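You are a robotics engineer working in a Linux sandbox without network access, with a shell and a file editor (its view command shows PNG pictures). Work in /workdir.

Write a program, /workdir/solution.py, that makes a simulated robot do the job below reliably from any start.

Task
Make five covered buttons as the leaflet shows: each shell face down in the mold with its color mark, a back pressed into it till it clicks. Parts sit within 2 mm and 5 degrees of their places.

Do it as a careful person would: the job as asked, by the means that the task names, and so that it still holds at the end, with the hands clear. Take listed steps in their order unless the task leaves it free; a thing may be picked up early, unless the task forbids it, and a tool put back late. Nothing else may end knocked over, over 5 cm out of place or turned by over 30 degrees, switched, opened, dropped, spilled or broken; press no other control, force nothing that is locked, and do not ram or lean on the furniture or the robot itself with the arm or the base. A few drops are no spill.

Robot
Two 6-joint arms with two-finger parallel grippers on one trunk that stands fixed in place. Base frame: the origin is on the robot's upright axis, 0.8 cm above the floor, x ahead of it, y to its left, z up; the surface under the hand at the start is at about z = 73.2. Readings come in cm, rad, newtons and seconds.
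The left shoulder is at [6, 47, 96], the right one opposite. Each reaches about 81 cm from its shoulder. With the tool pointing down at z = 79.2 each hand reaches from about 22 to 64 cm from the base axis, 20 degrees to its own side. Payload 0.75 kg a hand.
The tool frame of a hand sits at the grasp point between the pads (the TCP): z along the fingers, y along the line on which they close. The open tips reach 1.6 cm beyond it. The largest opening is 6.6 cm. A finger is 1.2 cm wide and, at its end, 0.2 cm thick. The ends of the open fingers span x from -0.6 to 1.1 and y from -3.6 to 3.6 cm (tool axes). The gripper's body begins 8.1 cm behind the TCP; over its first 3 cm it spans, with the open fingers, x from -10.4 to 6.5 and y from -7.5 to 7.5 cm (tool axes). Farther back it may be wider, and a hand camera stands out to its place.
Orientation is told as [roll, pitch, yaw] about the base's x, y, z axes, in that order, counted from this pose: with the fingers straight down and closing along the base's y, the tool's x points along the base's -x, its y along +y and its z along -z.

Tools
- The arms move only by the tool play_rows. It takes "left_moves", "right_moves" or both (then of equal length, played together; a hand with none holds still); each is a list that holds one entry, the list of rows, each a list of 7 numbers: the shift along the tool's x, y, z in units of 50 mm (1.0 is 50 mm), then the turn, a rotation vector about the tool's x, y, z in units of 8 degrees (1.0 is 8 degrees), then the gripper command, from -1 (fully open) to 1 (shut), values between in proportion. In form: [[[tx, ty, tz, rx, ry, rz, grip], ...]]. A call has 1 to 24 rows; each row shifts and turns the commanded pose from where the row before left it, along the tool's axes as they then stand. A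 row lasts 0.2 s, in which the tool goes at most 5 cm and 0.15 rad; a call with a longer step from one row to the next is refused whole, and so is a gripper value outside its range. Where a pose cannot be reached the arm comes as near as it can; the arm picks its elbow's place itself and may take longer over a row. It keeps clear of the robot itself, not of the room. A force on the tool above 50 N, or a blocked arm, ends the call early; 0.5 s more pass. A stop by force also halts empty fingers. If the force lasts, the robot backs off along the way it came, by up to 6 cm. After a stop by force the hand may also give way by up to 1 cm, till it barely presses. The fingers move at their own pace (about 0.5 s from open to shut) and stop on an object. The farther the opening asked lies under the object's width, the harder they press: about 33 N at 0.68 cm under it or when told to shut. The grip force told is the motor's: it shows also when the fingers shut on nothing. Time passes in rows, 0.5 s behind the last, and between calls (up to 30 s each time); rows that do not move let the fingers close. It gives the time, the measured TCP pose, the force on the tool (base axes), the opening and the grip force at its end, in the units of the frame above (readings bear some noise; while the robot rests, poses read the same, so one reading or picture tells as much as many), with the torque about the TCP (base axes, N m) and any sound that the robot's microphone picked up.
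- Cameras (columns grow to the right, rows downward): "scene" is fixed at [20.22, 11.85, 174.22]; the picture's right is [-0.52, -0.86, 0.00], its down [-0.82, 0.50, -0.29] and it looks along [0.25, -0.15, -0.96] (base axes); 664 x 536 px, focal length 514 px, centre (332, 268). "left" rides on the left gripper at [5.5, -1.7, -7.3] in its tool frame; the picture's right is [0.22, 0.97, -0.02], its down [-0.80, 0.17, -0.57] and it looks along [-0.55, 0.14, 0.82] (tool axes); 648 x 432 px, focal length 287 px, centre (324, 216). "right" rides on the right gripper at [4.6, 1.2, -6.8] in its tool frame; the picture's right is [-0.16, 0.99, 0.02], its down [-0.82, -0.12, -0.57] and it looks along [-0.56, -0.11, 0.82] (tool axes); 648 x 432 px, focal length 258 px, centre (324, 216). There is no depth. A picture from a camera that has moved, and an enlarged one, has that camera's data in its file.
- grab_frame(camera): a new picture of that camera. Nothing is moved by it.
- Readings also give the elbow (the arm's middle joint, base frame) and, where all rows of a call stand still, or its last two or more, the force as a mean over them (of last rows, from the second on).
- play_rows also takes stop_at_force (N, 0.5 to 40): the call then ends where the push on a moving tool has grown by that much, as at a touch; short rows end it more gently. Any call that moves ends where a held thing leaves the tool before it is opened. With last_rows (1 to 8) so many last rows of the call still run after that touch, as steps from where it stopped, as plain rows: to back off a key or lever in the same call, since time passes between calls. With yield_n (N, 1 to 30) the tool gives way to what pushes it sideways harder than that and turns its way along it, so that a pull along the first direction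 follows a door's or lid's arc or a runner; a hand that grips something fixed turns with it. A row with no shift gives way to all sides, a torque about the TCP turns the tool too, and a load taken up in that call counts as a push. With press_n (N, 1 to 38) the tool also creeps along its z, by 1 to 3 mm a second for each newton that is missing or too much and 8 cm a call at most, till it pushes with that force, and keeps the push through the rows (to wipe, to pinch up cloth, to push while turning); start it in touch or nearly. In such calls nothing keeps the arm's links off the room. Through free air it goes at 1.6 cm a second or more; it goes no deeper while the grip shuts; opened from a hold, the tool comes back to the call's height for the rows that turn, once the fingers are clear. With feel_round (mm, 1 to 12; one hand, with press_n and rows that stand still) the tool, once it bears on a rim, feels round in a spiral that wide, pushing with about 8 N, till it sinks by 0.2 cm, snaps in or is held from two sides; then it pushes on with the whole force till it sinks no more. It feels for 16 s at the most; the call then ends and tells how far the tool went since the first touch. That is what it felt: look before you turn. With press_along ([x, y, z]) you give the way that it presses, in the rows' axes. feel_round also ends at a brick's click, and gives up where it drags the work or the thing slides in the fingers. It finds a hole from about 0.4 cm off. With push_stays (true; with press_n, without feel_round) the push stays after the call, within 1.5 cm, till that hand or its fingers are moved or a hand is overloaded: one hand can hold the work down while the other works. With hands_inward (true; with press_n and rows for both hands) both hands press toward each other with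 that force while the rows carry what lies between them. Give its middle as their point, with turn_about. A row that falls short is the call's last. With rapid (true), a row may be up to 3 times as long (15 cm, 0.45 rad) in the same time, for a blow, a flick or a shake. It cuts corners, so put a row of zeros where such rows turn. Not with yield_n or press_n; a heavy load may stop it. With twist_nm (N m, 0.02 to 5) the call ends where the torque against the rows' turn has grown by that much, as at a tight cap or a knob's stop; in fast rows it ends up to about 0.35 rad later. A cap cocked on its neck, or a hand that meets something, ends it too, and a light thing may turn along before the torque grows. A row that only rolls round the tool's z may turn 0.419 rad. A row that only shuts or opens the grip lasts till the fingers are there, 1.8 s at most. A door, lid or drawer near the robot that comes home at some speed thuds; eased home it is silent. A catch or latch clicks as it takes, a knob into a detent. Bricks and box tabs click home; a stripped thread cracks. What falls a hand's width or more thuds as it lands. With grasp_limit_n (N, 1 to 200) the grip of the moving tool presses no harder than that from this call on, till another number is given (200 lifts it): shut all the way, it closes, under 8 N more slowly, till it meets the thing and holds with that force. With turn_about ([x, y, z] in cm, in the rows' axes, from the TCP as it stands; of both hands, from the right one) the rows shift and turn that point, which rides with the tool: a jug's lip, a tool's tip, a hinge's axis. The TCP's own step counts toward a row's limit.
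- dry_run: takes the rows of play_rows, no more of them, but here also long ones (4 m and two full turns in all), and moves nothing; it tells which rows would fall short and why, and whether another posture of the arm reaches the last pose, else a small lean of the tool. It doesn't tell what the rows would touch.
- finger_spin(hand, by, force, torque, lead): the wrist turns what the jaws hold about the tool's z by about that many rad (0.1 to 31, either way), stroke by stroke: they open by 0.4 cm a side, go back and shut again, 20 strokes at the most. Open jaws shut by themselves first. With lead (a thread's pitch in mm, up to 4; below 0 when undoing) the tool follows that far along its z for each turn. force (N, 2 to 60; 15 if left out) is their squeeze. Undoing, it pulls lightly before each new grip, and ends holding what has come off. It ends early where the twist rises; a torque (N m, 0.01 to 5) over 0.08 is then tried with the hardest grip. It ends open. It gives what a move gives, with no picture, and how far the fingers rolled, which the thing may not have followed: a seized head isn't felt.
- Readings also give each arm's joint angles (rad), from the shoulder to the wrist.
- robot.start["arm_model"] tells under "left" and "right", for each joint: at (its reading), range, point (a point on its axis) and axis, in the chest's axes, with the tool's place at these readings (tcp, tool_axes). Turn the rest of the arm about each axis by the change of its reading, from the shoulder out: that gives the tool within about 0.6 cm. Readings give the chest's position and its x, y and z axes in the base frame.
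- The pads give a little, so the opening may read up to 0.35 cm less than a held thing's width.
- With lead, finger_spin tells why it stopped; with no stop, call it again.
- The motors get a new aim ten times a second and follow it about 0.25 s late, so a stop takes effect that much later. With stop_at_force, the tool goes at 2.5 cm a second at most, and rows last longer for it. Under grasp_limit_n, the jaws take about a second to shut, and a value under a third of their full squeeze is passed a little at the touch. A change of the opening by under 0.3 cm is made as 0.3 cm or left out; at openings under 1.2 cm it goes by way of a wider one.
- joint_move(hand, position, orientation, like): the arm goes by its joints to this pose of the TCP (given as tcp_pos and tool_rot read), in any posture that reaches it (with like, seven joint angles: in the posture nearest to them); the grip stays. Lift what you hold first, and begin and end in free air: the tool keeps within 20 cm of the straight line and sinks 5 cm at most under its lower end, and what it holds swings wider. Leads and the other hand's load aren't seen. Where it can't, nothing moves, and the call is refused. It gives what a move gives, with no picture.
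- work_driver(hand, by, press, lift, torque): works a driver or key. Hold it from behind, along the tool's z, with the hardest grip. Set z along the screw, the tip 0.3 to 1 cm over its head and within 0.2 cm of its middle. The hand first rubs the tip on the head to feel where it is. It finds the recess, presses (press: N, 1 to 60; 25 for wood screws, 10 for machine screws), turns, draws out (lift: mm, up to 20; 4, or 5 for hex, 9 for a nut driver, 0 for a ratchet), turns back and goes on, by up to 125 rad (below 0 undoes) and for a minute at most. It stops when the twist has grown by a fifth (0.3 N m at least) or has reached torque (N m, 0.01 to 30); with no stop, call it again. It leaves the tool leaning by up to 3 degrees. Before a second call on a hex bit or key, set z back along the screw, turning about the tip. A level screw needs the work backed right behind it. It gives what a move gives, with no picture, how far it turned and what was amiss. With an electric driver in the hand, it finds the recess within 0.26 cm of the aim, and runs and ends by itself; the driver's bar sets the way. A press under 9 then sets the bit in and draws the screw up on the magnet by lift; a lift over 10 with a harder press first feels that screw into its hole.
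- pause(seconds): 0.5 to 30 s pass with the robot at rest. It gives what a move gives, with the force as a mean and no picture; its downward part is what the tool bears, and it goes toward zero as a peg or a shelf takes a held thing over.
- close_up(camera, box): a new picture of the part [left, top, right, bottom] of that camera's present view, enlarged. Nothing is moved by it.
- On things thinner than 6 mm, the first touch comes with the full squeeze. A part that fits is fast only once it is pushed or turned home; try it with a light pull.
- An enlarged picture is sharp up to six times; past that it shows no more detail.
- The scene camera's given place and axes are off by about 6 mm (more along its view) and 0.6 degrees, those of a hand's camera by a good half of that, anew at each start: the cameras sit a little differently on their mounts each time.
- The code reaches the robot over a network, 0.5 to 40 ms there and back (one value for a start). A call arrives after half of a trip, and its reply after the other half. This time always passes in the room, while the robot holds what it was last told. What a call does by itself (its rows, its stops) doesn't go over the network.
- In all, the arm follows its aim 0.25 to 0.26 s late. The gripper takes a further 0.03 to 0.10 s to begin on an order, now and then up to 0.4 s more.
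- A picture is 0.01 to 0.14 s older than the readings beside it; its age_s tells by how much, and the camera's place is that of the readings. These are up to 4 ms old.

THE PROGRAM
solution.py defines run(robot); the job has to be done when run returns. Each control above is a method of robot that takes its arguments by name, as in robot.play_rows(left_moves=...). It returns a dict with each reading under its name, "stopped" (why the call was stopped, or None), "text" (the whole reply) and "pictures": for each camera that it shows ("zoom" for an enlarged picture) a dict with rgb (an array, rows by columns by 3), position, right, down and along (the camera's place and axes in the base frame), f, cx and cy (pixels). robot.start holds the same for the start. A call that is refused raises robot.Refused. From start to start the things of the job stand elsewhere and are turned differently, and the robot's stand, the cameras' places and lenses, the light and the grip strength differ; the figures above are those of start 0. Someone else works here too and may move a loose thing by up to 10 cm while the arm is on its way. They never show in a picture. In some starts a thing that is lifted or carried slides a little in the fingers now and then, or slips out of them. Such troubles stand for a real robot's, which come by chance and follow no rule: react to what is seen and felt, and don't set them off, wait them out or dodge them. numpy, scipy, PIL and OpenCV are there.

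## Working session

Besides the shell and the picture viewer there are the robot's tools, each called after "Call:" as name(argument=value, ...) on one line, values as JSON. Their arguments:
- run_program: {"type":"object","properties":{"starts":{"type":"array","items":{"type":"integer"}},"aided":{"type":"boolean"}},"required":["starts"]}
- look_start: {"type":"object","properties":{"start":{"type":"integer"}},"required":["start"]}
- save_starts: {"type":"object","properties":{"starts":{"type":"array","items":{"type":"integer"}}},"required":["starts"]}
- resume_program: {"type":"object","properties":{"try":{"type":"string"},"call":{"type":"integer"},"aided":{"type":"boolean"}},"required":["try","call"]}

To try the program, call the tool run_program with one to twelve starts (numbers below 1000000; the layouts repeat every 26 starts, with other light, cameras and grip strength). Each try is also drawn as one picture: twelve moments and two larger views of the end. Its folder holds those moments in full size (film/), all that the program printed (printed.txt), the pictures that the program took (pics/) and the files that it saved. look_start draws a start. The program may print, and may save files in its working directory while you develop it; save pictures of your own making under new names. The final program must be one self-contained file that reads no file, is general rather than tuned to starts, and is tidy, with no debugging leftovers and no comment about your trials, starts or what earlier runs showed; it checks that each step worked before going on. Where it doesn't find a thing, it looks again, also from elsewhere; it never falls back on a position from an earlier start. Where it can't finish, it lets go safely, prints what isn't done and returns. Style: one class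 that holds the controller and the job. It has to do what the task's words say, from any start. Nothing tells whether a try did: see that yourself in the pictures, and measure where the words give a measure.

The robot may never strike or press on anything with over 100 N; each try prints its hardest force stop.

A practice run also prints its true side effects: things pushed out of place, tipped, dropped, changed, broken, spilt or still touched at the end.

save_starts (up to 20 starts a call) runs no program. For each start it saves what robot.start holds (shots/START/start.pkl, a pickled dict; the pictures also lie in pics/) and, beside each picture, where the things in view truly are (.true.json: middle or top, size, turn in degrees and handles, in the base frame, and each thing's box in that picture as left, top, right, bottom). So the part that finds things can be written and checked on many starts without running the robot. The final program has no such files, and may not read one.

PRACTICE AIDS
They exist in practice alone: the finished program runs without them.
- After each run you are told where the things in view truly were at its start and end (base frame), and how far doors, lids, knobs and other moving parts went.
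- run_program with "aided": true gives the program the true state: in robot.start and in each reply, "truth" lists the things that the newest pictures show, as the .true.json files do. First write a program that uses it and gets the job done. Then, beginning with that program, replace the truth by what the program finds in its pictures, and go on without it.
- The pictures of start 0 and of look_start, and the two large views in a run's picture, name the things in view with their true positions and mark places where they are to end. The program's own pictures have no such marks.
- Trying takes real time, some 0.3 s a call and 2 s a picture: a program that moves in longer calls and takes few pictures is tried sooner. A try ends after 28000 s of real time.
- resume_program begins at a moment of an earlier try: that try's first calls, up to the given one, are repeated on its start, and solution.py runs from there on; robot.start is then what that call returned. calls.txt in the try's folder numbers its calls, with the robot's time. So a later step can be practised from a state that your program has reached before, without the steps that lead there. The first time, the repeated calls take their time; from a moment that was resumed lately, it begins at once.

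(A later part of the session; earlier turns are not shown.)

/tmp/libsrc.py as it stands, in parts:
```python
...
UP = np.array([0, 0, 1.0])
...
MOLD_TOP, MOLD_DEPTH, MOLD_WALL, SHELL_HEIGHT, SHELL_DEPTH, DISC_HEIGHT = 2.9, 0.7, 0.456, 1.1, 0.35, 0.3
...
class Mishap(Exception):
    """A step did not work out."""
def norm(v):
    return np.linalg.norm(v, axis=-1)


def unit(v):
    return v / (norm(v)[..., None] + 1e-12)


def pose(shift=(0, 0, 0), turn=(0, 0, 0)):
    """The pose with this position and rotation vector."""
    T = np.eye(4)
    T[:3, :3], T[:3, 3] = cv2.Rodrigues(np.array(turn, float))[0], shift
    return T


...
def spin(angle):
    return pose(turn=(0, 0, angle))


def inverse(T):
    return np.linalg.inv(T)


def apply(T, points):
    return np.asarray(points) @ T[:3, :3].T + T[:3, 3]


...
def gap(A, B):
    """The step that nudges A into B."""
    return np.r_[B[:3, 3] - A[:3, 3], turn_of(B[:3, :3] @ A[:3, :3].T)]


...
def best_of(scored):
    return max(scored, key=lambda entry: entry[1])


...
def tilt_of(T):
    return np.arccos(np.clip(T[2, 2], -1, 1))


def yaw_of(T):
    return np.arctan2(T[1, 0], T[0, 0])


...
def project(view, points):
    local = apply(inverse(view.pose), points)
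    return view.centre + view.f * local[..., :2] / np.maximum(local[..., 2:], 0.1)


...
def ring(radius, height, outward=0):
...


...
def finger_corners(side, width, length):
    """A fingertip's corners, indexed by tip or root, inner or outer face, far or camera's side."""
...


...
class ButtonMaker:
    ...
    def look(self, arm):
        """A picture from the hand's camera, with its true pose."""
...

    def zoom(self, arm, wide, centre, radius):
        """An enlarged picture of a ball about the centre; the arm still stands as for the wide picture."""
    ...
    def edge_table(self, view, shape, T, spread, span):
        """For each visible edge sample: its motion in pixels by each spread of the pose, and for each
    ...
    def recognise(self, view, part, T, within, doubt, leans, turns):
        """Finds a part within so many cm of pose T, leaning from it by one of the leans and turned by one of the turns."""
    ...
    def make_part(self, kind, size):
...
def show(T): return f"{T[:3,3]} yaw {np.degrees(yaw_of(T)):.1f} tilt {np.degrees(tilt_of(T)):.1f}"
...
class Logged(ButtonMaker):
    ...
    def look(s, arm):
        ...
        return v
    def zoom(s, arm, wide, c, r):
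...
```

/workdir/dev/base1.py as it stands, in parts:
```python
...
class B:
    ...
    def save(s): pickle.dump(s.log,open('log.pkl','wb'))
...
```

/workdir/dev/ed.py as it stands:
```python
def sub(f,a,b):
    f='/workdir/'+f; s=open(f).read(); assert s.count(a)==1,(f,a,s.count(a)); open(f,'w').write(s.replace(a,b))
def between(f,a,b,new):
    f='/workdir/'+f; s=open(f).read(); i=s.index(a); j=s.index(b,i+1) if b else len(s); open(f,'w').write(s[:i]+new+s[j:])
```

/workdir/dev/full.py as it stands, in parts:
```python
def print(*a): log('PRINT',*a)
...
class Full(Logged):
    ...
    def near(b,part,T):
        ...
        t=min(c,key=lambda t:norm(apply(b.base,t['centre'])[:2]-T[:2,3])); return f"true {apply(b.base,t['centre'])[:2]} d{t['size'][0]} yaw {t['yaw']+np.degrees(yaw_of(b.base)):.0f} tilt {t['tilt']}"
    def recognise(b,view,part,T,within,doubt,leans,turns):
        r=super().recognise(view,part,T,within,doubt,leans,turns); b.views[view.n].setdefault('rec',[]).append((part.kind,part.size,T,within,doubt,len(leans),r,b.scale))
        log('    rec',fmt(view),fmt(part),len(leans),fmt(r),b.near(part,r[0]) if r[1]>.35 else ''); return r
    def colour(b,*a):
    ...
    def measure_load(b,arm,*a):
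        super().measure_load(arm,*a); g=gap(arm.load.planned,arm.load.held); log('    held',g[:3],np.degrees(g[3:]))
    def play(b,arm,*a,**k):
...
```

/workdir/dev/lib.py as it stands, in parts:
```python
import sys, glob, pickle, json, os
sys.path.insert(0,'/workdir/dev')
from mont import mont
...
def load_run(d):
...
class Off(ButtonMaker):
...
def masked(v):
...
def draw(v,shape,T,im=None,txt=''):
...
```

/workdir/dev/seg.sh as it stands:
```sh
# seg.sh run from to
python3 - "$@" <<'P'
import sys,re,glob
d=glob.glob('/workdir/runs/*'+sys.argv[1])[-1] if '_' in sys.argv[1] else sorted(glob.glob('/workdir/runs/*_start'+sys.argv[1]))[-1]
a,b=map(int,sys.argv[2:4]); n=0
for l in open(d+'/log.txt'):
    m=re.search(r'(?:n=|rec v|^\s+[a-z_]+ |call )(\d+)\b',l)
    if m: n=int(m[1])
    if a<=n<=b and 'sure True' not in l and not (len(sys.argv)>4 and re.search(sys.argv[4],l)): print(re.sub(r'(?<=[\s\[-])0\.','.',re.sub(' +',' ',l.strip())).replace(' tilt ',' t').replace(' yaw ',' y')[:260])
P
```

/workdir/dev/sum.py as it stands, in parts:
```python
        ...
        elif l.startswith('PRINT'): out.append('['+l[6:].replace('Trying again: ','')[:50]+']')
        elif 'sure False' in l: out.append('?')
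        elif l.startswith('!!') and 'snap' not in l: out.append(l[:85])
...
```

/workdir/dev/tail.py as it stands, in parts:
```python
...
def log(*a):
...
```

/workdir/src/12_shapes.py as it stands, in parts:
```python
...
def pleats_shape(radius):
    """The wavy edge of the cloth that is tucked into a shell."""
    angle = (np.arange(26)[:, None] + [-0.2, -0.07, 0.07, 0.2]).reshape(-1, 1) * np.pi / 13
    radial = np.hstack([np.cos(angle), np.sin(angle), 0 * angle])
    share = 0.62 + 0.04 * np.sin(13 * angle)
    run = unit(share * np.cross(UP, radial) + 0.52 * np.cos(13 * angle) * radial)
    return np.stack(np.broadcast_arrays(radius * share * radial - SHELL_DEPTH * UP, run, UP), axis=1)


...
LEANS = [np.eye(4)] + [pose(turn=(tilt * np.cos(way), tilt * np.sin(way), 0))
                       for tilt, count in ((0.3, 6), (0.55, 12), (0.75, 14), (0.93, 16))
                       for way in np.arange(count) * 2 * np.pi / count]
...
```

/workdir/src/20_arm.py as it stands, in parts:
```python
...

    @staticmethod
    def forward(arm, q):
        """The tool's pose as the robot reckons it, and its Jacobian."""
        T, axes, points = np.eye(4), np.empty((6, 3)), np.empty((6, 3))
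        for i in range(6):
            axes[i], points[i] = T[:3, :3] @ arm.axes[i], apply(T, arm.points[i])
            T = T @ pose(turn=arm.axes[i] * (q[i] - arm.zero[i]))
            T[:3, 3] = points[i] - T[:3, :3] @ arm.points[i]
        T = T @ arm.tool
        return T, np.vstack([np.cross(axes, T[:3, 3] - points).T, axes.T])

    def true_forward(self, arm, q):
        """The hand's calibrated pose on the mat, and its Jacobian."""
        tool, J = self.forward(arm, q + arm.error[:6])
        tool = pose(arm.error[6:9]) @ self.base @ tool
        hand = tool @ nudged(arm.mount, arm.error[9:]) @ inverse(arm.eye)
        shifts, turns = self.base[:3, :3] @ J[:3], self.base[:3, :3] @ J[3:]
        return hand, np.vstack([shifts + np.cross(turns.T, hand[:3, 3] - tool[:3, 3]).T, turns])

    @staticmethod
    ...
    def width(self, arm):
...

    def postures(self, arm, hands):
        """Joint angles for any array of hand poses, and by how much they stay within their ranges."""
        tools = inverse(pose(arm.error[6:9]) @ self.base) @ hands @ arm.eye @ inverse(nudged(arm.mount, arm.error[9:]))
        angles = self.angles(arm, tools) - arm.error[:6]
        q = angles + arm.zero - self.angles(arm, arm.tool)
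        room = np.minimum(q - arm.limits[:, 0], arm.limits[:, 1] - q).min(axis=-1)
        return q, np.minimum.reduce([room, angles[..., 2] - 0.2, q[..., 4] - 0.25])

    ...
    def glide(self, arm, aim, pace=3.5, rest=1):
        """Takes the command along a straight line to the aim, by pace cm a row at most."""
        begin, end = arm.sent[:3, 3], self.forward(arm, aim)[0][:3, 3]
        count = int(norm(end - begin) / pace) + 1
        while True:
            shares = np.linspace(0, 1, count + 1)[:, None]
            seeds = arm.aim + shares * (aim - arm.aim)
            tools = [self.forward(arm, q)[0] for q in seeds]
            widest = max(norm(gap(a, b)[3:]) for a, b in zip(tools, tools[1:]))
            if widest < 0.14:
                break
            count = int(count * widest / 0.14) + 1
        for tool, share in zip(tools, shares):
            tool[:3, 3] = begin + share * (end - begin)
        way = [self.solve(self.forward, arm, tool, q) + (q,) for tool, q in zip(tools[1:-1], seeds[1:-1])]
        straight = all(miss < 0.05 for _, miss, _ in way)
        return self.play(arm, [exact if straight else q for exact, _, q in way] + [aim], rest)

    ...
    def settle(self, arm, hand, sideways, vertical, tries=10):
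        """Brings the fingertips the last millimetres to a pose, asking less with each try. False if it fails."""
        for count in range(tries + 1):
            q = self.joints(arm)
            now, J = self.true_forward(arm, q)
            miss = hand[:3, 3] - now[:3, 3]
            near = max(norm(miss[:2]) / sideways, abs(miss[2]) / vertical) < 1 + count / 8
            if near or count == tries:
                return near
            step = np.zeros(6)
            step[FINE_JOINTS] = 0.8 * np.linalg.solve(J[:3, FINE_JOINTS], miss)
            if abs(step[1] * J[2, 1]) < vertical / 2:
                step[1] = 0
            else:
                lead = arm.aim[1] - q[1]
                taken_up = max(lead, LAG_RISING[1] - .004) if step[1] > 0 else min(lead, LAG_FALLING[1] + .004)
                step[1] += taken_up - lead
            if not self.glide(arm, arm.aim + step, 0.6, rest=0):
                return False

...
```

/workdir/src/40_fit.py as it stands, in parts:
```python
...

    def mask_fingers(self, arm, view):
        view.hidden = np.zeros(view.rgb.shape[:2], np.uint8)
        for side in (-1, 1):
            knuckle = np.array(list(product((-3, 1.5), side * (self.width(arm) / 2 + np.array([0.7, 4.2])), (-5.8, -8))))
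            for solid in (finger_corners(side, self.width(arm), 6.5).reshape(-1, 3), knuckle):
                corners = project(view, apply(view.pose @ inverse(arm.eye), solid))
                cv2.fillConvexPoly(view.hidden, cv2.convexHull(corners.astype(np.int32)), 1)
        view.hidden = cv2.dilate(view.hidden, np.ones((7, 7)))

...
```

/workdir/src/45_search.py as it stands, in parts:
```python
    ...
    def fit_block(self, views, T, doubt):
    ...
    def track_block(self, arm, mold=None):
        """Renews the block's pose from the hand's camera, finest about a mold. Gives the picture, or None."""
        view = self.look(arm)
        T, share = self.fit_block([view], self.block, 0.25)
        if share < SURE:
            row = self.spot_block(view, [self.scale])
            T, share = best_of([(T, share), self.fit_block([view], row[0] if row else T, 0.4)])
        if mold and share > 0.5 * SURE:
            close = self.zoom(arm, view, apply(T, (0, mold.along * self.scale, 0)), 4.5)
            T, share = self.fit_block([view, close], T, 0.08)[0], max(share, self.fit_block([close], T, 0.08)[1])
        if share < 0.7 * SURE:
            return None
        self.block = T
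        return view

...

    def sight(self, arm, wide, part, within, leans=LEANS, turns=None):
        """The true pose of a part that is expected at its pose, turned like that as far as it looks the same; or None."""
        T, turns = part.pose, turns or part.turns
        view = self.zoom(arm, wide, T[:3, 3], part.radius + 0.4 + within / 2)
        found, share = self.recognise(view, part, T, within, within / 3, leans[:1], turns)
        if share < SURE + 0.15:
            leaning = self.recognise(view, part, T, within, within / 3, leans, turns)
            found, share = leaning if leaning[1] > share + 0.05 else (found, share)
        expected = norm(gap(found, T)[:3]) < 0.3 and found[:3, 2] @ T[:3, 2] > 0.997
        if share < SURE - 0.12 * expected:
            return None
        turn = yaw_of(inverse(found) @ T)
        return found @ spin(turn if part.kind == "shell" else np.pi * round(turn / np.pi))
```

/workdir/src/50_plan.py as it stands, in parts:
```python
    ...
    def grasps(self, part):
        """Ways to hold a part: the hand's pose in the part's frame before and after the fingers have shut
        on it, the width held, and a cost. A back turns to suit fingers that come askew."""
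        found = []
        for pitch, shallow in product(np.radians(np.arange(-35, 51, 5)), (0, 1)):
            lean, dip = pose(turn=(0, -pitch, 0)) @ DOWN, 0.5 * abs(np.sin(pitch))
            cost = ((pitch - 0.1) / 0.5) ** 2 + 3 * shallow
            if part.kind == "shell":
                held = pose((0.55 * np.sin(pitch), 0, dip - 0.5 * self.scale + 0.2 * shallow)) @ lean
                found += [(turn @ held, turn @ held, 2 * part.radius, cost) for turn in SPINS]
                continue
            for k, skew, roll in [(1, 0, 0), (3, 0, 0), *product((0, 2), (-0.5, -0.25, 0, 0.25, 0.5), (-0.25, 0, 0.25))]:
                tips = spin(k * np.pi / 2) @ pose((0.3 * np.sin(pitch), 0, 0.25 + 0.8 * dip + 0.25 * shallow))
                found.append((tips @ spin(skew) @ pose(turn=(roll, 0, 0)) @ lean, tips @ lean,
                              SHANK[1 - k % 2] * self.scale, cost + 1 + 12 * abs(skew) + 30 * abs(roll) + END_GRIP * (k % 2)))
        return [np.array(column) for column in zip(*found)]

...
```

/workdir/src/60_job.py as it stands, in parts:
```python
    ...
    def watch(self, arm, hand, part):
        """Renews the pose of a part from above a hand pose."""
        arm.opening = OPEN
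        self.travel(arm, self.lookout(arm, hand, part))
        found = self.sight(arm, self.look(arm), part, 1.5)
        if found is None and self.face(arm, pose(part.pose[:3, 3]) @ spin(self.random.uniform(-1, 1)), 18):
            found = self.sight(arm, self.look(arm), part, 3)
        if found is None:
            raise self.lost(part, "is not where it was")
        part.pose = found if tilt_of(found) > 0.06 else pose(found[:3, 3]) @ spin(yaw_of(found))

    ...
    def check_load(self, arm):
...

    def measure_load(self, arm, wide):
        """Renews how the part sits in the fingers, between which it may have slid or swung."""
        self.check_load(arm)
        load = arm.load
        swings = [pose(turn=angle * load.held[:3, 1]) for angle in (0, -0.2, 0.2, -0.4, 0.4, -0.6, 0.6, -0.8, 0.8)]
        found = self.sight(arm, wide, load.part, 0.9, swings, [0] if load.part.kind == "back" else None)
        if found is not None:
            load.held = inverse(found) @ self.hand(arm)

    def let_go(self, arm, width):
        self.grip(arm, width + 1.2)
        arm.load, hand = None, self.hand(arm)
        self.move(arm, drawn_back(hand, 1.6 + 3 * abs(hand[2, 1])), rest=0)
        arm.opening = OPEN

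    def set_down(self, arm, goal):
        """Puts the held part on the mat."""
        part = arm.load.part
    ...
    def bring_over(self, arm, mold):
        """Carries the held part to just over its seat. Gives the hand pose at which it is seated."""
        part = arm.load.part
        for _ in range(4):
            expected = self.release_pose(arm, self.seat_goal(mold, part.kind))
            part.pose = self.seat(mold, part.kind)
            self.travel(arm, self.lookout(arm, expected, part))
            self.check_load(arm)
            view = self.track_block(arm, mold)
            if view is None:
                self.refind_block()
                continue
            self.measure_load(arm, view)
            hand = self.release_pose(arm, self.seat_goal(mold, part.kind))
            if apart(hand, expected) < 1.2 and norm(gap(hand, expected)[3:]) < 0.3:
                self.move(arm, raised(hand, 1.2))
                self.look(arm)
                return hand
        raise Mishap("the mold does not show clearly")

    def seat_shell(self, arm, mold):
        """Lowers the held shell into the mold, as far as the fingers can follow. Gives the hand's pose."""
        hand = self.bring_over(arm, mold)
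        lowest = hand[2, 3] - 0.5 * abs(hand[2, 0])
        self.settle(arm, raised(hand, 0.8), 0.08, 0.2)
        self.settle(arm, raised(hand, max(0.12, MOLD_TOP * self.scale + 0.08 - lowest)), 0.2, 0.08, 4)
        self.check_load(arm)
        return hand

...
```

View /tmp/m.png

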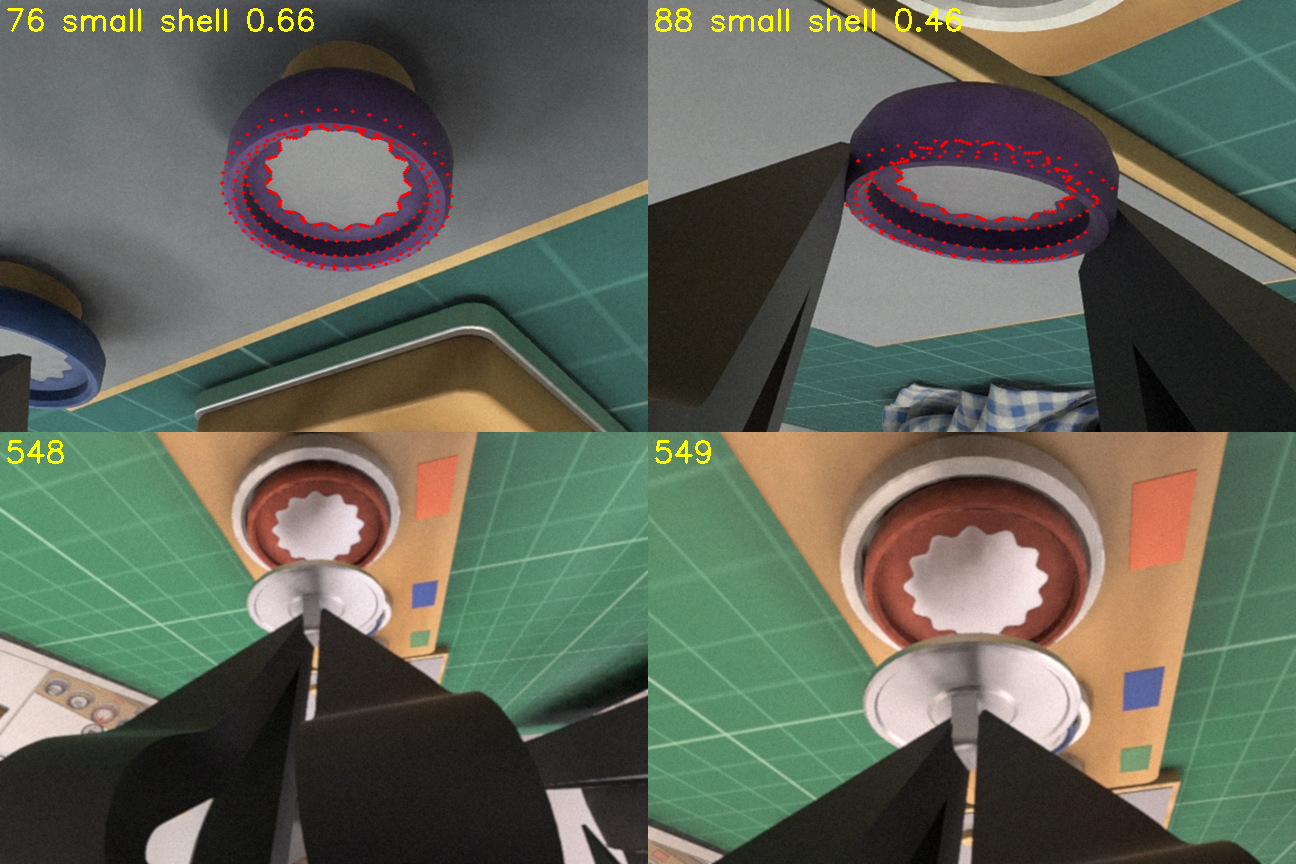

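```bash
cd /workdir && cat > dev/t_held.py <<'E'
from lib import *
out=[]
for d in sorted(glob.glob('../runs/022_*')):
    D,V=load_run(d)
    for n,v in V.items():
        r=getattr(v,'rec',None)
        if r and r[0][0]=='shell' and r[0][3]==0.9:
            kind,size,T,within,doubt,_,res,scale=r[0]; o=Off(scale); p=o.make_part(kind,size); masked(v)
            F,s=o.recognise(v,p,T,within,doubt,LEANS[:1],p.turns)
            el=np.degrees(np.arcsin(unit(v.pose[:3,3]-T[:3,3])@T[:3,2]))
            if el<36: out.append((el,f'{d[-7:]} {n} {size} el{el:.0f} old {res[1]:.2f} {gap(T,res[0])[:3]} new {s:.2f} {gap(T,F)[:3]}'))
for _,l in sorted(out): print(l)
E
cat > /tmp/e.py <<'E'
import sys; sys.path.insert(0,'/workdir/dev')
from ed import *
sub('src/12_shapes.py','''    return np.stack(np.broadcast_arrays(radius * share * radial - SHELL_DEPTH * UP, run, UP), axis=1)''',
'''    past_wall = unit((radius * (1 - share) - 0.2) * UP - SHELL_DEPTH * radial)
    return np.stack([radius * share * radial - SHELL_DEPTH * UP, run, past_wall], axis=1)''')
E
python3 /tmp/e.py; cd dev; python3 t_held.py
```

```text
_start8 268 medium el15 old 0.39 [-0.05  0.04  0.01] new 0.50 [-0.06  0.06  0.02]
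start68 299 medium el16 old 0.47 [-0.12  0.17  0.1 ] new 0.55 [-0.13  0.18  0.1 ]
start59 325 medium el17 old 0.42 [-0.06  0.1   0.08] new 0.58 [-0.24  0.18  0.12]
_start0 88 small el21 old 0.40 [ 0.05 -0.06 -0.02] new 0.49 [ 0.04 -0.06 -0.02]
_start8 375 large el23 old 0.81 [-0.07 -0.   -0.08] new 0.81 [-0.08  0.   -0.08]
_start3 86 small el26 old 0.47 [ 0.05 -0.02 -0.06] new 0.68 [-0.02  0.07 -0.03]
start68 451 large el26 old 0.82 [-0.01  0.05  0.01] new 0.82 [-0.02  0.05  0.01]
start29 89 small el28 old 0.59 [-0.05 -0.   -0.04] new 0.71 [-0.05 -0.   -0.04]
start59 535 large el31 old 0.82 [-0.08  0.1   0.04] new 0.82 [-0.08  0.1   0.04]
start29 343 medium el32 old 0.26 [ 0.53 -0.28  0.16] new 0.28 [ 0.49 -0.11  0.29]
```

```bash
cd /workdir && sh dev/seg.sh 59 409 480 'spot_block' | cut -c1-150 | awk 'NR>3' | head -60; sh dev/seg.sh 68 328 340 | cut -c1-150
```

```text
scan n=411 t=518 cpu=134 right back
rec v413 medium back 1 ([ 81.31 -39.97 1.47] y155.6 t.3 .25)
rec v413 medium back 49 ([ 81.45 -40.02 1.46] y155.2 t5.1 .26)
rec v414 medium back 1 ([ 81.61 -46.71 .6 ] y116.2 t3.1 .23)
rec v414 medium back 49 ([ 81.4 -47.52 .64] y43.2 t38.4 .28)
rec v415 medium back 1 ([ 51.37 -13.77 2.67] y90.2 t1.1 .15)
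rec v415 medium back 49 ([ 50.23 -13.78 2.57] y97.5 t40.9 .23)
scan n=416 t=531 cpu=146 right back
rec v418 medium back 1 ([ 81.26 -46.46 .82] y116.0 t2.6 .25)
rec v418 medium back 49 ([ 81.33 -47.76 .74] y83.8 t30.8 .28)
rec v419 medium back 1 ([ 82.04 -40.79 .72] y162.7 t.5 .19)
rec v419 medium back 49 ([ 82.27 -40.87 .68] y156.1 t2.4 .23)
rec v420 medium back 1 ([ 51.23 -13.75 2.85] y89.9 t1.3 .16)
rec v420 medium back 49 ([ 50.29 -14.6 2.78] y19.2 t52.2 .25)
scan n=421 t=545 cpu=157 right back
rec v423 medium back 1 ([ 82.32 -40.48 .68] y-10.9 t.3 .15)
rec v423 medium back 49 ([ 82.67 -40.68 .48] y-5.7 t14.7 .22)
rec v424 medium back 1 ([ 52.07 -15.99 1.11] y.2 t.7 .26)
rec v424 medium back 49 ([ 52.16 -15.75 1.19] y1.5 t6.0 .27)
scan n=426 t=560 cpu=165 right back
rec v428 medium back 1 ([ 52. -39.69 .21] y1.0 t.6 .16)
rec v428 medium back 49 ([ 52.15 -39.12 1.43] y176.0 t30.7 .21)
rec v429 medium back 1 ([ 47.91 -29.92 -.1 ] y94.3 t.6 .30)
rec v429 medium back 49 ([ 48.52 -29.65 1.13] y99.0 t40.5 .79) true [ 47.85 -29.38] d3.0 y98 t41
colour [-.47 .81 -.35]
take n=429 t=560 cpu=171 medium back mold-6.2
route 429 medium back mold-6.2 -> plan(right 6.8 w0.5 pitch35 skew0 z0.48 rest=False)
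!! call 431 None ['right hand out of reach, approached as far as the arm can: row 2 (row 2: joint 6 at its end (1 is at the shoulder); short by .2 cm 
PRINT Trying again: the right arm was stopped: None
take n=432 t=572 cpu=171 medium back mold-6.2
route 432 medium back mold-6.2 -> plan(right 6.8 w0.5 pitch35 skew0 z0.48 rest=False)
rec v435 medium back 1 ([ 48.52 -29.73 1.2 ] y98.8 t40.9 .80) true [ 47.85 -29.38] d3.0 y98 t41
look 437 right sure False [ .03 -.02 -.03] [-.02 .07 .01]
settle 440 3 [-.16 -.02 -.27] Fz -7.00
settle 447 7 [-. -.02 -.06] Fz -8.20
grip 448 .36 32.40
press_back n=448 t=586 cpu=172 right mold-6.2
fit_block 453 (v453) .25 -> ([55.61 -2.74 2.72] y-.0 t.0 .32)
fit_block 453 (v453) .40 -> ([55.61 -2.74 2.72] y-.0 t.0 .32)
fit_block 454 (v453 v454) .08 -> ([55.61 -2.73 2.72] y-.0 t.0 .33)
fit_block 454 (v454) .08 -> ([55.61 -2.73 2.71] y-.1 t.0 .34)
refind_block n=454 t=598 cpu=172
fit_block 458 (v458) .25 -> ([55.57 -2.7 2.72] y.0 t.0 .59)
fit_block 461 (v461) .25 -> ([55.61 -2.73 2.72] y-.0 t.0 .33)
fit_block 461 (v461) .40 -> ([55.61 -2.74 2.72] y-.0 t.0 .33)
fit_block 462 (v461 v462) .08 -> ([55.61 -2.73 2.72] y-.1 t.0 .32)
fit_block 462 (v462) .08 -> ([55.6 -2.72 2.7 ] y-.0 t.0 .33)
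refind_block n=462 t=612 cpu=173
fit_block 466 (v466) .25 -> ([55.58 -2.7 2.72] y.0 t.0 .60)
fit_block 469 (v469) .25 -> ([55.63 -2.75 2.77] y-.3 t.0 .34)
fit_block 469 (v469) .40 -> ([55.63 -2.75 2.77] y-.4 t.0 .33)
fit_block 470 (v469 v470) .08 -> ([55.62 -2.74 2.72] y-.2 t.0 .33)
fit_block 470 (v470) .08 -> ([55.63 -2.74 2.71] y-.2 t.0 .35)
rec v471 medium back 1 ([54.73 -9.52 4.75] y90.2 t1.7 .80) true [54.41 -9.19] d3.0 y90 t2
held [ .41 -. .08] [-.61 -.23 -.02]
settle 474 1 [ .01 .01 -.15] Fz -1.80
press 475 [.12 .11 .5 ] [2.2, .2, 6.2]
press 476 [.08 .1 .5 ] [-6.7, -4.4, 6.5]
settle 476 2 [.08 .1 .25] Fz 6.50
press 477 [.08 .08 .44] [-7.2, -4.4, 13.7]
rec v331 medium back 1 ([28.64 1.88 2.7 ] y90.3 t.7 .59) true [28.38 1.75] d3.4 y-90 t1
rec v331 medium back 9 ([28.65 1.98 2.81] y90.6 t20.6 .73) true [28.38 1.75] d3.4 y-90 t1
held [-.08 .01 -.11] [ 2.52 20.48 .05]
!! call 335 None ["right hand out of reach, approached as far as the arm can: row 1 (row 1: the arm would meet the robot's body; short by .3 cm and .0
settle 336 2 [ .07 -.08 .57] Fz -1.10
grip 337 1.72 .00
```

```bash
cd /workdir/dev && cat > v2.py <<'E'
from lib import *
d=sys.argv[1]; D,V=load_run(d); v=masked(V[int(sys.argv[2])]); ims=[]
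for r in v.rec:
    p=Off(r[7]).make_part(r[0],r[1]); ims.append(draw(v,p.shape,r[6][0],txt=f'{r[6][1]:.2f} t{np.degrees(tilt_of(r[6][0])):.0f}')); print(show(r[2]),show(r[6][0]))
Image.fromarray(np.hstack(ims[:2])).save('/tmp/m.png')
E
python3 v2.py ../runs/022_start68 331
```

```text
[28.64  1.87  2.72] yaw 90.0 tilt 0.3 [28.64  1.88  2.7 ] yaw 90.3 tilt 0.7
[28.64  1.87  2.72] yaw 90.0 tilt 0.3 [28.65  1.98  2.81] yaw 90.6 tilt 20.6
```

View /tmp/m.png

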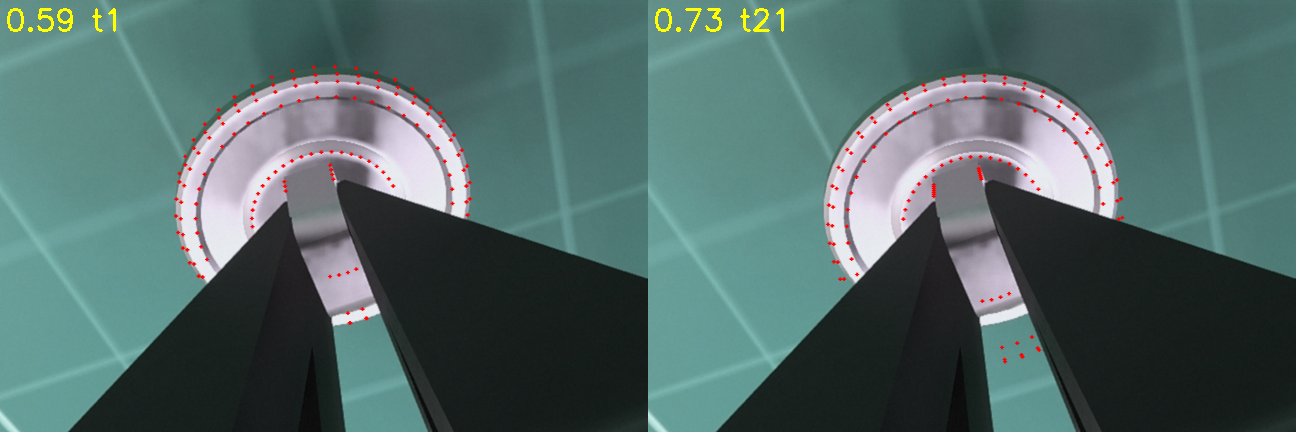

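```bash
cd /workdir/dev && ls -d ../runs/02[0-2]_* | tr '\n' ' '; cat > t_held.py <<'E'
from lib import *
out=[]
def share(o,v,shape,T):
    _, place, strength = o.edge_table(v, shape, T, np.ones(6), 5)
    return np.sum(strength[:, 5] / (1 + (place[:, 5] / 1.5) ** 4)) / max(len(place), 70)
S={'shell':[],'back':[]}
for d in sorted(glob.glob('../runs/02[0-2]_*')):
    D,V=load_run(d)
    for n,v in V.items():
        r=getattr(v,'rec',None)
        if r and r[0][3]==0.9:
            kind,size,T,within,doubt,_,res,scale=r[0]; o=Off(scale); p=o.make_part(kind,size); masked(v)
            held=inverse(T)@v.pose@inverse(v.eye); turns=[0] if kind=='back' else p.turns
            swings = [pose(turn=angle * held[:3, 1]) for angle in (0, -0.2, 0.2, -0.4, 0.4, -0.6, 0.6, -0.8, 0.8)]
            A,a=o.recognise(v,p,T,0,0.07,LEANS[:1],turns)
            B,b=o.recognise(v,p,T,.9,0.3,LEANS[:1],turns)
            C,c=o.recognise(v,p,T,.9,0.3,swings,turns)
            sa,sb,sc=[share(o,v,p.shape,X) for X in (A,B,C)]
            c_=[t for t in v.truth if 'button '+kind in t['name']]
            t=min(c_,key=lambda t:norm(apply(D['base'],t['centre'])[:2]-T[:2,3])) if c_ else {'tilt':-1}
            S[kind].append(sa)
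            if any(norm(gap(A,X)[:3])>.15 or np.arccos(min(1,A[:3,2]@X[:3,2]))>.07 for X in (B,C)):
                print(f'{d[8:11]}_{d[17:]} {n} {size[0]}{kind[0]} true t{t["tilt"]}',*[f'| {s:.2f} ({e:.2f}) d{norm(gap(T,X)[:3]):.2f} t{np.degrees(tilt_of(X)):.0f}' for X,e,s in ((A,a,sa),(B,b,sb),(C,c,sc))])
for k in S: print(k,len(S[k]),np.percentile(S[k],[0,5,10,25,50]))
E
python3 t_held.py
```

```text
../runs/020_start55 ../runs/021_start47 ../runs/021_start52 ../runs/021_start59 ../runs/021_start68 ../runs/021_start75 ../runs/021_start76 ../runs/022_start0 ../runs/022_start29 ../runs/022_start3 ../runs/022_start59 ../runs/022_start68 ../runs/022_start8 022_0 88 ss true t0 | 0.60 (0.50) d0.05 t0 | 0.61 (0.49) d0.08 t0 | 0.57 (0.58) d0.33 t2
022_29 154 sb true t6 | 0.15 (0.08) d0.07 t1 | 0.64 (0.55) d0.50 t1 | 0.66 (0.55) d0.48 t6
022_29 182 sb true t2 | 0.71 (0.76) d0.04 t2 | 0.72 (0.78) d0.04 t2 | 0.70 (0.78) d0.04 t4
022_29 343 ms true t16 | 0.23 (0.23) d0.09 t3 | 0.26 (0.26) d0.60 t2 | 0.40 (0.38) d0.32 t13
022_3 155 sb true t10 | 0.10 (0.00) d0.10 t2 | 0.25 (0.04) d0.30 t1 | 0.24 (0.03) d0.30 t1
022_59 325 ms true t2 | 0.59 (0.48) d0.06 t2 | 0.60 (0.58) d0.33 t1 | 0.64 (0.60) d0.25 t2
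022_59 471 mb true t2 | 0.18 (0.26) d0.14 t1 | 0.73 (0.80) d0.44 t2 | 0.73 (0.80) d0.44 t2
022_68 299 ms true t1 | 0.52 (0.39) d0.07 t1 | 0.60 (0.56) d0.22 t1 | 0.60 (0.56) d0.23 t1
022_68 331 mb true t1 | 0.84 (0.59) d0.02 t1 | 0.84 (0.59) d0.03 t1 | 0.62 (0.73) d0.14 t21
022_8 408 lb true t1 | 0.61 (0.72) d0.14 t2 | 0.80 (0.85) d0.35 t2 | 0.80 (0.85) d0.35 t2
shell 37 [0.23 0.54 0.6  0.72 0.76]
back 43 [0.1  0.22 0.62 0.69 0.76]
```

```bash
cd /workdir/dev && python3 v2.py ../runs/022_start3 155; sh seg.sh 3 125 165 | cut -c1-150 | tail -14
```

```text
[29.44 -1.63  2.83] yaw 90.0 tilt 0.7 [29.33 -1.59  2.99] yaw 90.0 tilt 1.0
[29.44 -1.63  2.83] yaw 90.0 tilt 0.7 [29.36 -1.58  3.14] yaw 89.5 tilt 1.9
route 132 small back mold11.2 -> plan(right 24.2 w0.5 pitch30 skew32 z0.45 rest=True)
rec v136 small back 1 ([ 63.76 -23.68 1.28] y105.4 t.1 .75) true [ 63.9 -23.03] d2.3 y-74 t0
settle 139 1 [ .01 .07 -.04] Fz 3.30
settle 149 10 [-.11 -.02 -.18] Fz -6.30
grip 150 .38 29.10
set_down n=150 t=223 cpu=103 right .
rec v155 small back 1 ([29.33 -1.59 2.99] y90.0 t1.0 .00)
rec v155 small back 9 ([29.36 -1.58 3.14] y89.5 t1.9 .28)
held [-.04 . -.15] [. . .]
settle 157 1 [ .06 -.05 .08] Fz 4.90
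grip 158 1.70 .00
rec v162 small back 1 ([29.12 -.86 .37] y89.7 t.1 .82) true [29.13 -.52] d2.3 y-90 t0
take n=162 t=233 cpu=104 small back mold11.2
route 162 small back mold11.2 -> plan(left 1.1 w0.5 pitch5 skew0 z0.28 rest=False)
```

View /tmp/m.png

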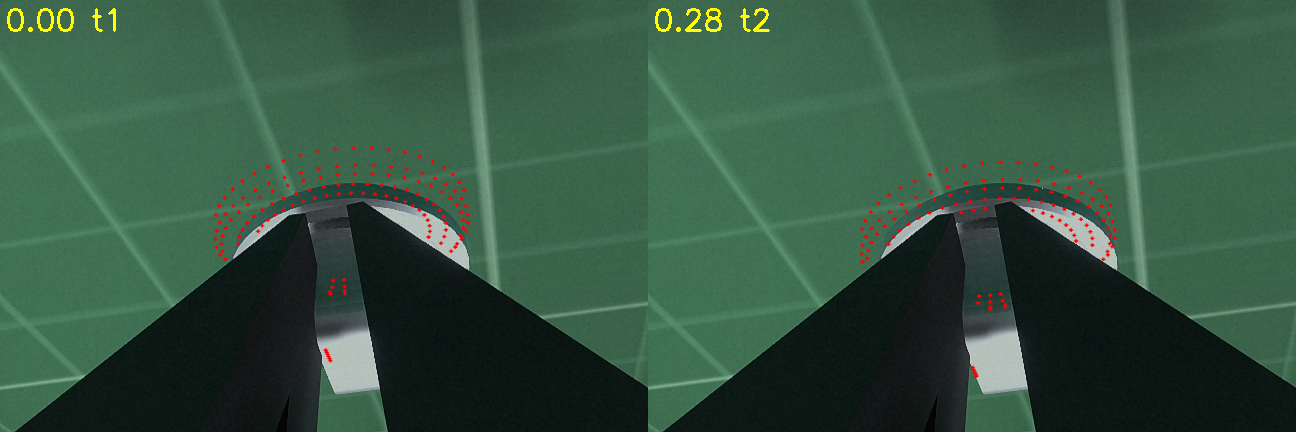

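```bash
cd /workdir && cat > /tmp/e.py <<'E'
import sys; sys.path.insert(0,'/workdir/dev')
from ed import *
sub('src/20_arm.py','''                lead = arm.aim[1] - q[1]
                taken_up = max(lead, LAG_RISING[1] - .004) if step[1] > 0 else min(lead, LAG_FALLING[1] + .004)
                step[1] += taken_up - lead''','''                lead = J[2] @ (arm.aim - q) / J[2, 1]
                step[1] += max(0, LAG_RISING[1] - .003 - lead) if step[1] > 0 else min(-.002, LAG_FALLING[1] - lead)''')
sub('src/20_arm.py','''        straight = all(miss < 0.05 for _, miss, _ in way)''','''        straight = all(miss < 0.05 and self.room(arm, exact) > 0 for exact, miss, _ in way)''')
sub('src/20_arm.py','''        room = np.minimum(q - arm.limits[:, 0], arm.limits[:, 1] - q).min(axis=-1)
        return q, np.minimum.reduce([room, angles''','''        return q, np.minimum.reduce([self.room(arm, q), angles''')
sub('src/20_arm.py','''    def postures(self''','''    @staticmethod
    def room(arm, q):
        return np.minimum(q - arm.limits[:, 0], arm.limits[:, 1] - q).min(axis=-1)

    def postures(self''')
between('src/40_fit.py','    def mask_fingers','    @staticmethod\n    def slopes','''    @staticmethod
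    def hide(view, solid):
        cv2.fillConvexPoly(view.hidden, cv2.convexHull(project(view, solid).astype(np.int32)), 1)

    def mask_fingers(self, arm, view):
        view.hidden = np.zeros(view.rgb.shape[:2], np.uint8)
        for side in (-1, 1):
            knuckle = list(product((-3, 1.5), side * (self.width(arm) / 2 + np.array([0.7, 4.2])), (-5.8, -8)))
            for solid in (finger_corners(side, self.width(arm), 6.5).reshape(-1, 3), knuckle):
                self.hide(view, apply(view.pose @ inverse(arm.eye), solid))
        view.hidden = cv2.dilate(view.hidden, np.ones((7, 7)))

    def mask_load(self, arm, view):
        if arm.load:
            part, T = arm.load.part, self.hand(arm) @ inverse(arm.load.held)
            self.hide(view, apply(T, np.vstack([ring(part.radius + 0.1, z)[:, 0] for z in (0, -part.foot)])))
        return view

''')
sub('src/45_search.py','''        view = self.look(arm)
        T, share = self.fit_block([view], self.block, 0.25)''','''        view = self.mask_load(arm, self.look(arm))
        T, share = self.fit_block([view], self.block, 0.25)''')
sub('src/45_search.py','''close = self.zoom(arm, view, apply(T, (0, mold.along * self.scale, 0)), 4.5)''','''close = self.mask_load(arm, self.zoom(arm, view, apply(T, (0, mold.along * self.scale, 0)), 4.5))''')
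between('src/45_search.py','    def sight(',None,'''    def sight(self, arm, part, within):
        """The true pose of a part that is expected at its pose, or None."""
        T = part.pose
        view = self.zoom(arm, self.look(arm), T[:3, 3], part.radius + 0.4 + within / 2)
        found, share = self.recognise(view, part, T, within, within / 3, LEANS[:1], part.turns)
        if share < SURE + 0.15:
            leaning = self.recognise(view, part, pose(T[:3, 3]), within, within / 3, LEANS, part.turns)
            found, share = leaning if leaning[1] > share + 0.05 else (found, share)
        expected = norm(gap(found, T)[:3]) < 0.3 and found[:3, 2] @ T[:3, 2] > 0.997
        return self.turned_alike(part, found) if share > SURE - 0.12 * expected else None

    @staticmethod
    def turned_alike(part, found):
        """Of the poses in which a part looks as found, the one that is turned most like its last pose."""
        turn = yaw_of(inverse(found) @ part.pose)
        return found @ spin(turn if part.kind == "shell" else np.pi * round(turn / np.pi))
''')
sub('src/60_job.py','self.sight(arm, self.look(arm), part, 1.5)','self.sight(arm, part, 1.5)')
sub('src/60_job.py','self.sight(arm, self.look(arm), part, 3)','self.sight(arm, part, 3)')
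between('src/60_job.py','    def measure_load','    def let_go','''    def measure_load(self, arm, wide):
        """Renews how the part sits in the fingers, between which it may have slid or swung. False if unclear."""
        self.check_load(arm)
        load, part, fits = arm.load, arm.load.part, []
        view = self.zoom(arm, wide, part.pose[:3, 3], part.radius + 0.85)
        whole = Record(rings=part.rings, shape=part.shape, body=part.shape, detail=part.shape)
        turns = part.turns if part.kind == "shell" else [0]
        swings = [pose(turn=0.2 * k * load.held[:3, 1]) for k in sorted(range(-4, 5), key=abs)]
        for within, leans, odds in ((0.2, swings[:1], 0.1), (0.9, swings[:1], 0.01), (0.9, swings, 0)):
            found, share = self.recognise(view, whole, part.pose, within, within / 3, leans, turns)
            fits.append((found, share + odds))
        found, share = best_of(fits)
        if share > SURE:
            load.held = inverse(self.turned_alike(part, found)) @ self.hand(arm)
        return share > SURE

''')
sub('src/60_job.py','''            self.measure_load(arm, view)
            hand = self.release_pose''','''            if not self.measure_load(arm, view) and self.mishaps < 3:
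                raise Mishap(f"a {part.size} {part.kind} does not show clearly in the fingers")
            hand = self.release_pose''')
sub('src/60_job.py','0.08 - lowest)), 0.2, 0.08, 4)','0.08 - lowest)), 0.07, 0.08, 6)')
sub('src/50_plan.py','''2 * part.radius, cost) for turn in SPINS]''','''2 * part.radius, cost + 20 * max(pitch - 0.62, 0)) for turn in SPINS]''')
sub('dev/full.py','''        super().measure_load(arm,*a); g=gap(arm.load.planned,arm.load.held); log('    held',g[:3],np.degrees(g[3:]))''','''        b.quiet=[]; r=super().measure_load(arm,*a); g=gap(arm.load.planned,arm.load.held); p=arm.load.part; T=b.hand(arm)@inverse(arm.load.held)
        b.views[b.robot.n]['rec']=[(p.kind,p.size,p.pose,.9,.3,1,(T,max(b.quiet)),b.scale)]
        log('    held',b.robot.n,r,np.array(b.quiet),g[:3],np.round(np.degrees(g[3:])),show(T),b.near(p,T)); b.quiet=None; return r''')
sub('dev/full.py','''leans,turns); b.views''','''leans,turns)
        if not hasattr(part,'kind'): b.quiet.append(r[1]); return r
        b.views''')
sub('dev/sum.py','''        elif 'sure False' in l''','''        elif l.startswith('held'):
            v=[[float(x) for x in g.split()] for g in re.findall(r'\\[(.*?)\\]',l)[:3]]
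            if len(v)>2 and ('False' in l or max(map(abs,v[1]))>.25 or max(map(abs,v[2]))>4): out.append(f'H{l.split()[2][0]}{max(map(abs,v[1]))}/{max(map(abs,v[2])):.0f}')
        elif 'sure False' in l''')
E
python3 /tmp/e.py; sh dev/build.sh dev/full.py
```

```text
(no output)
```

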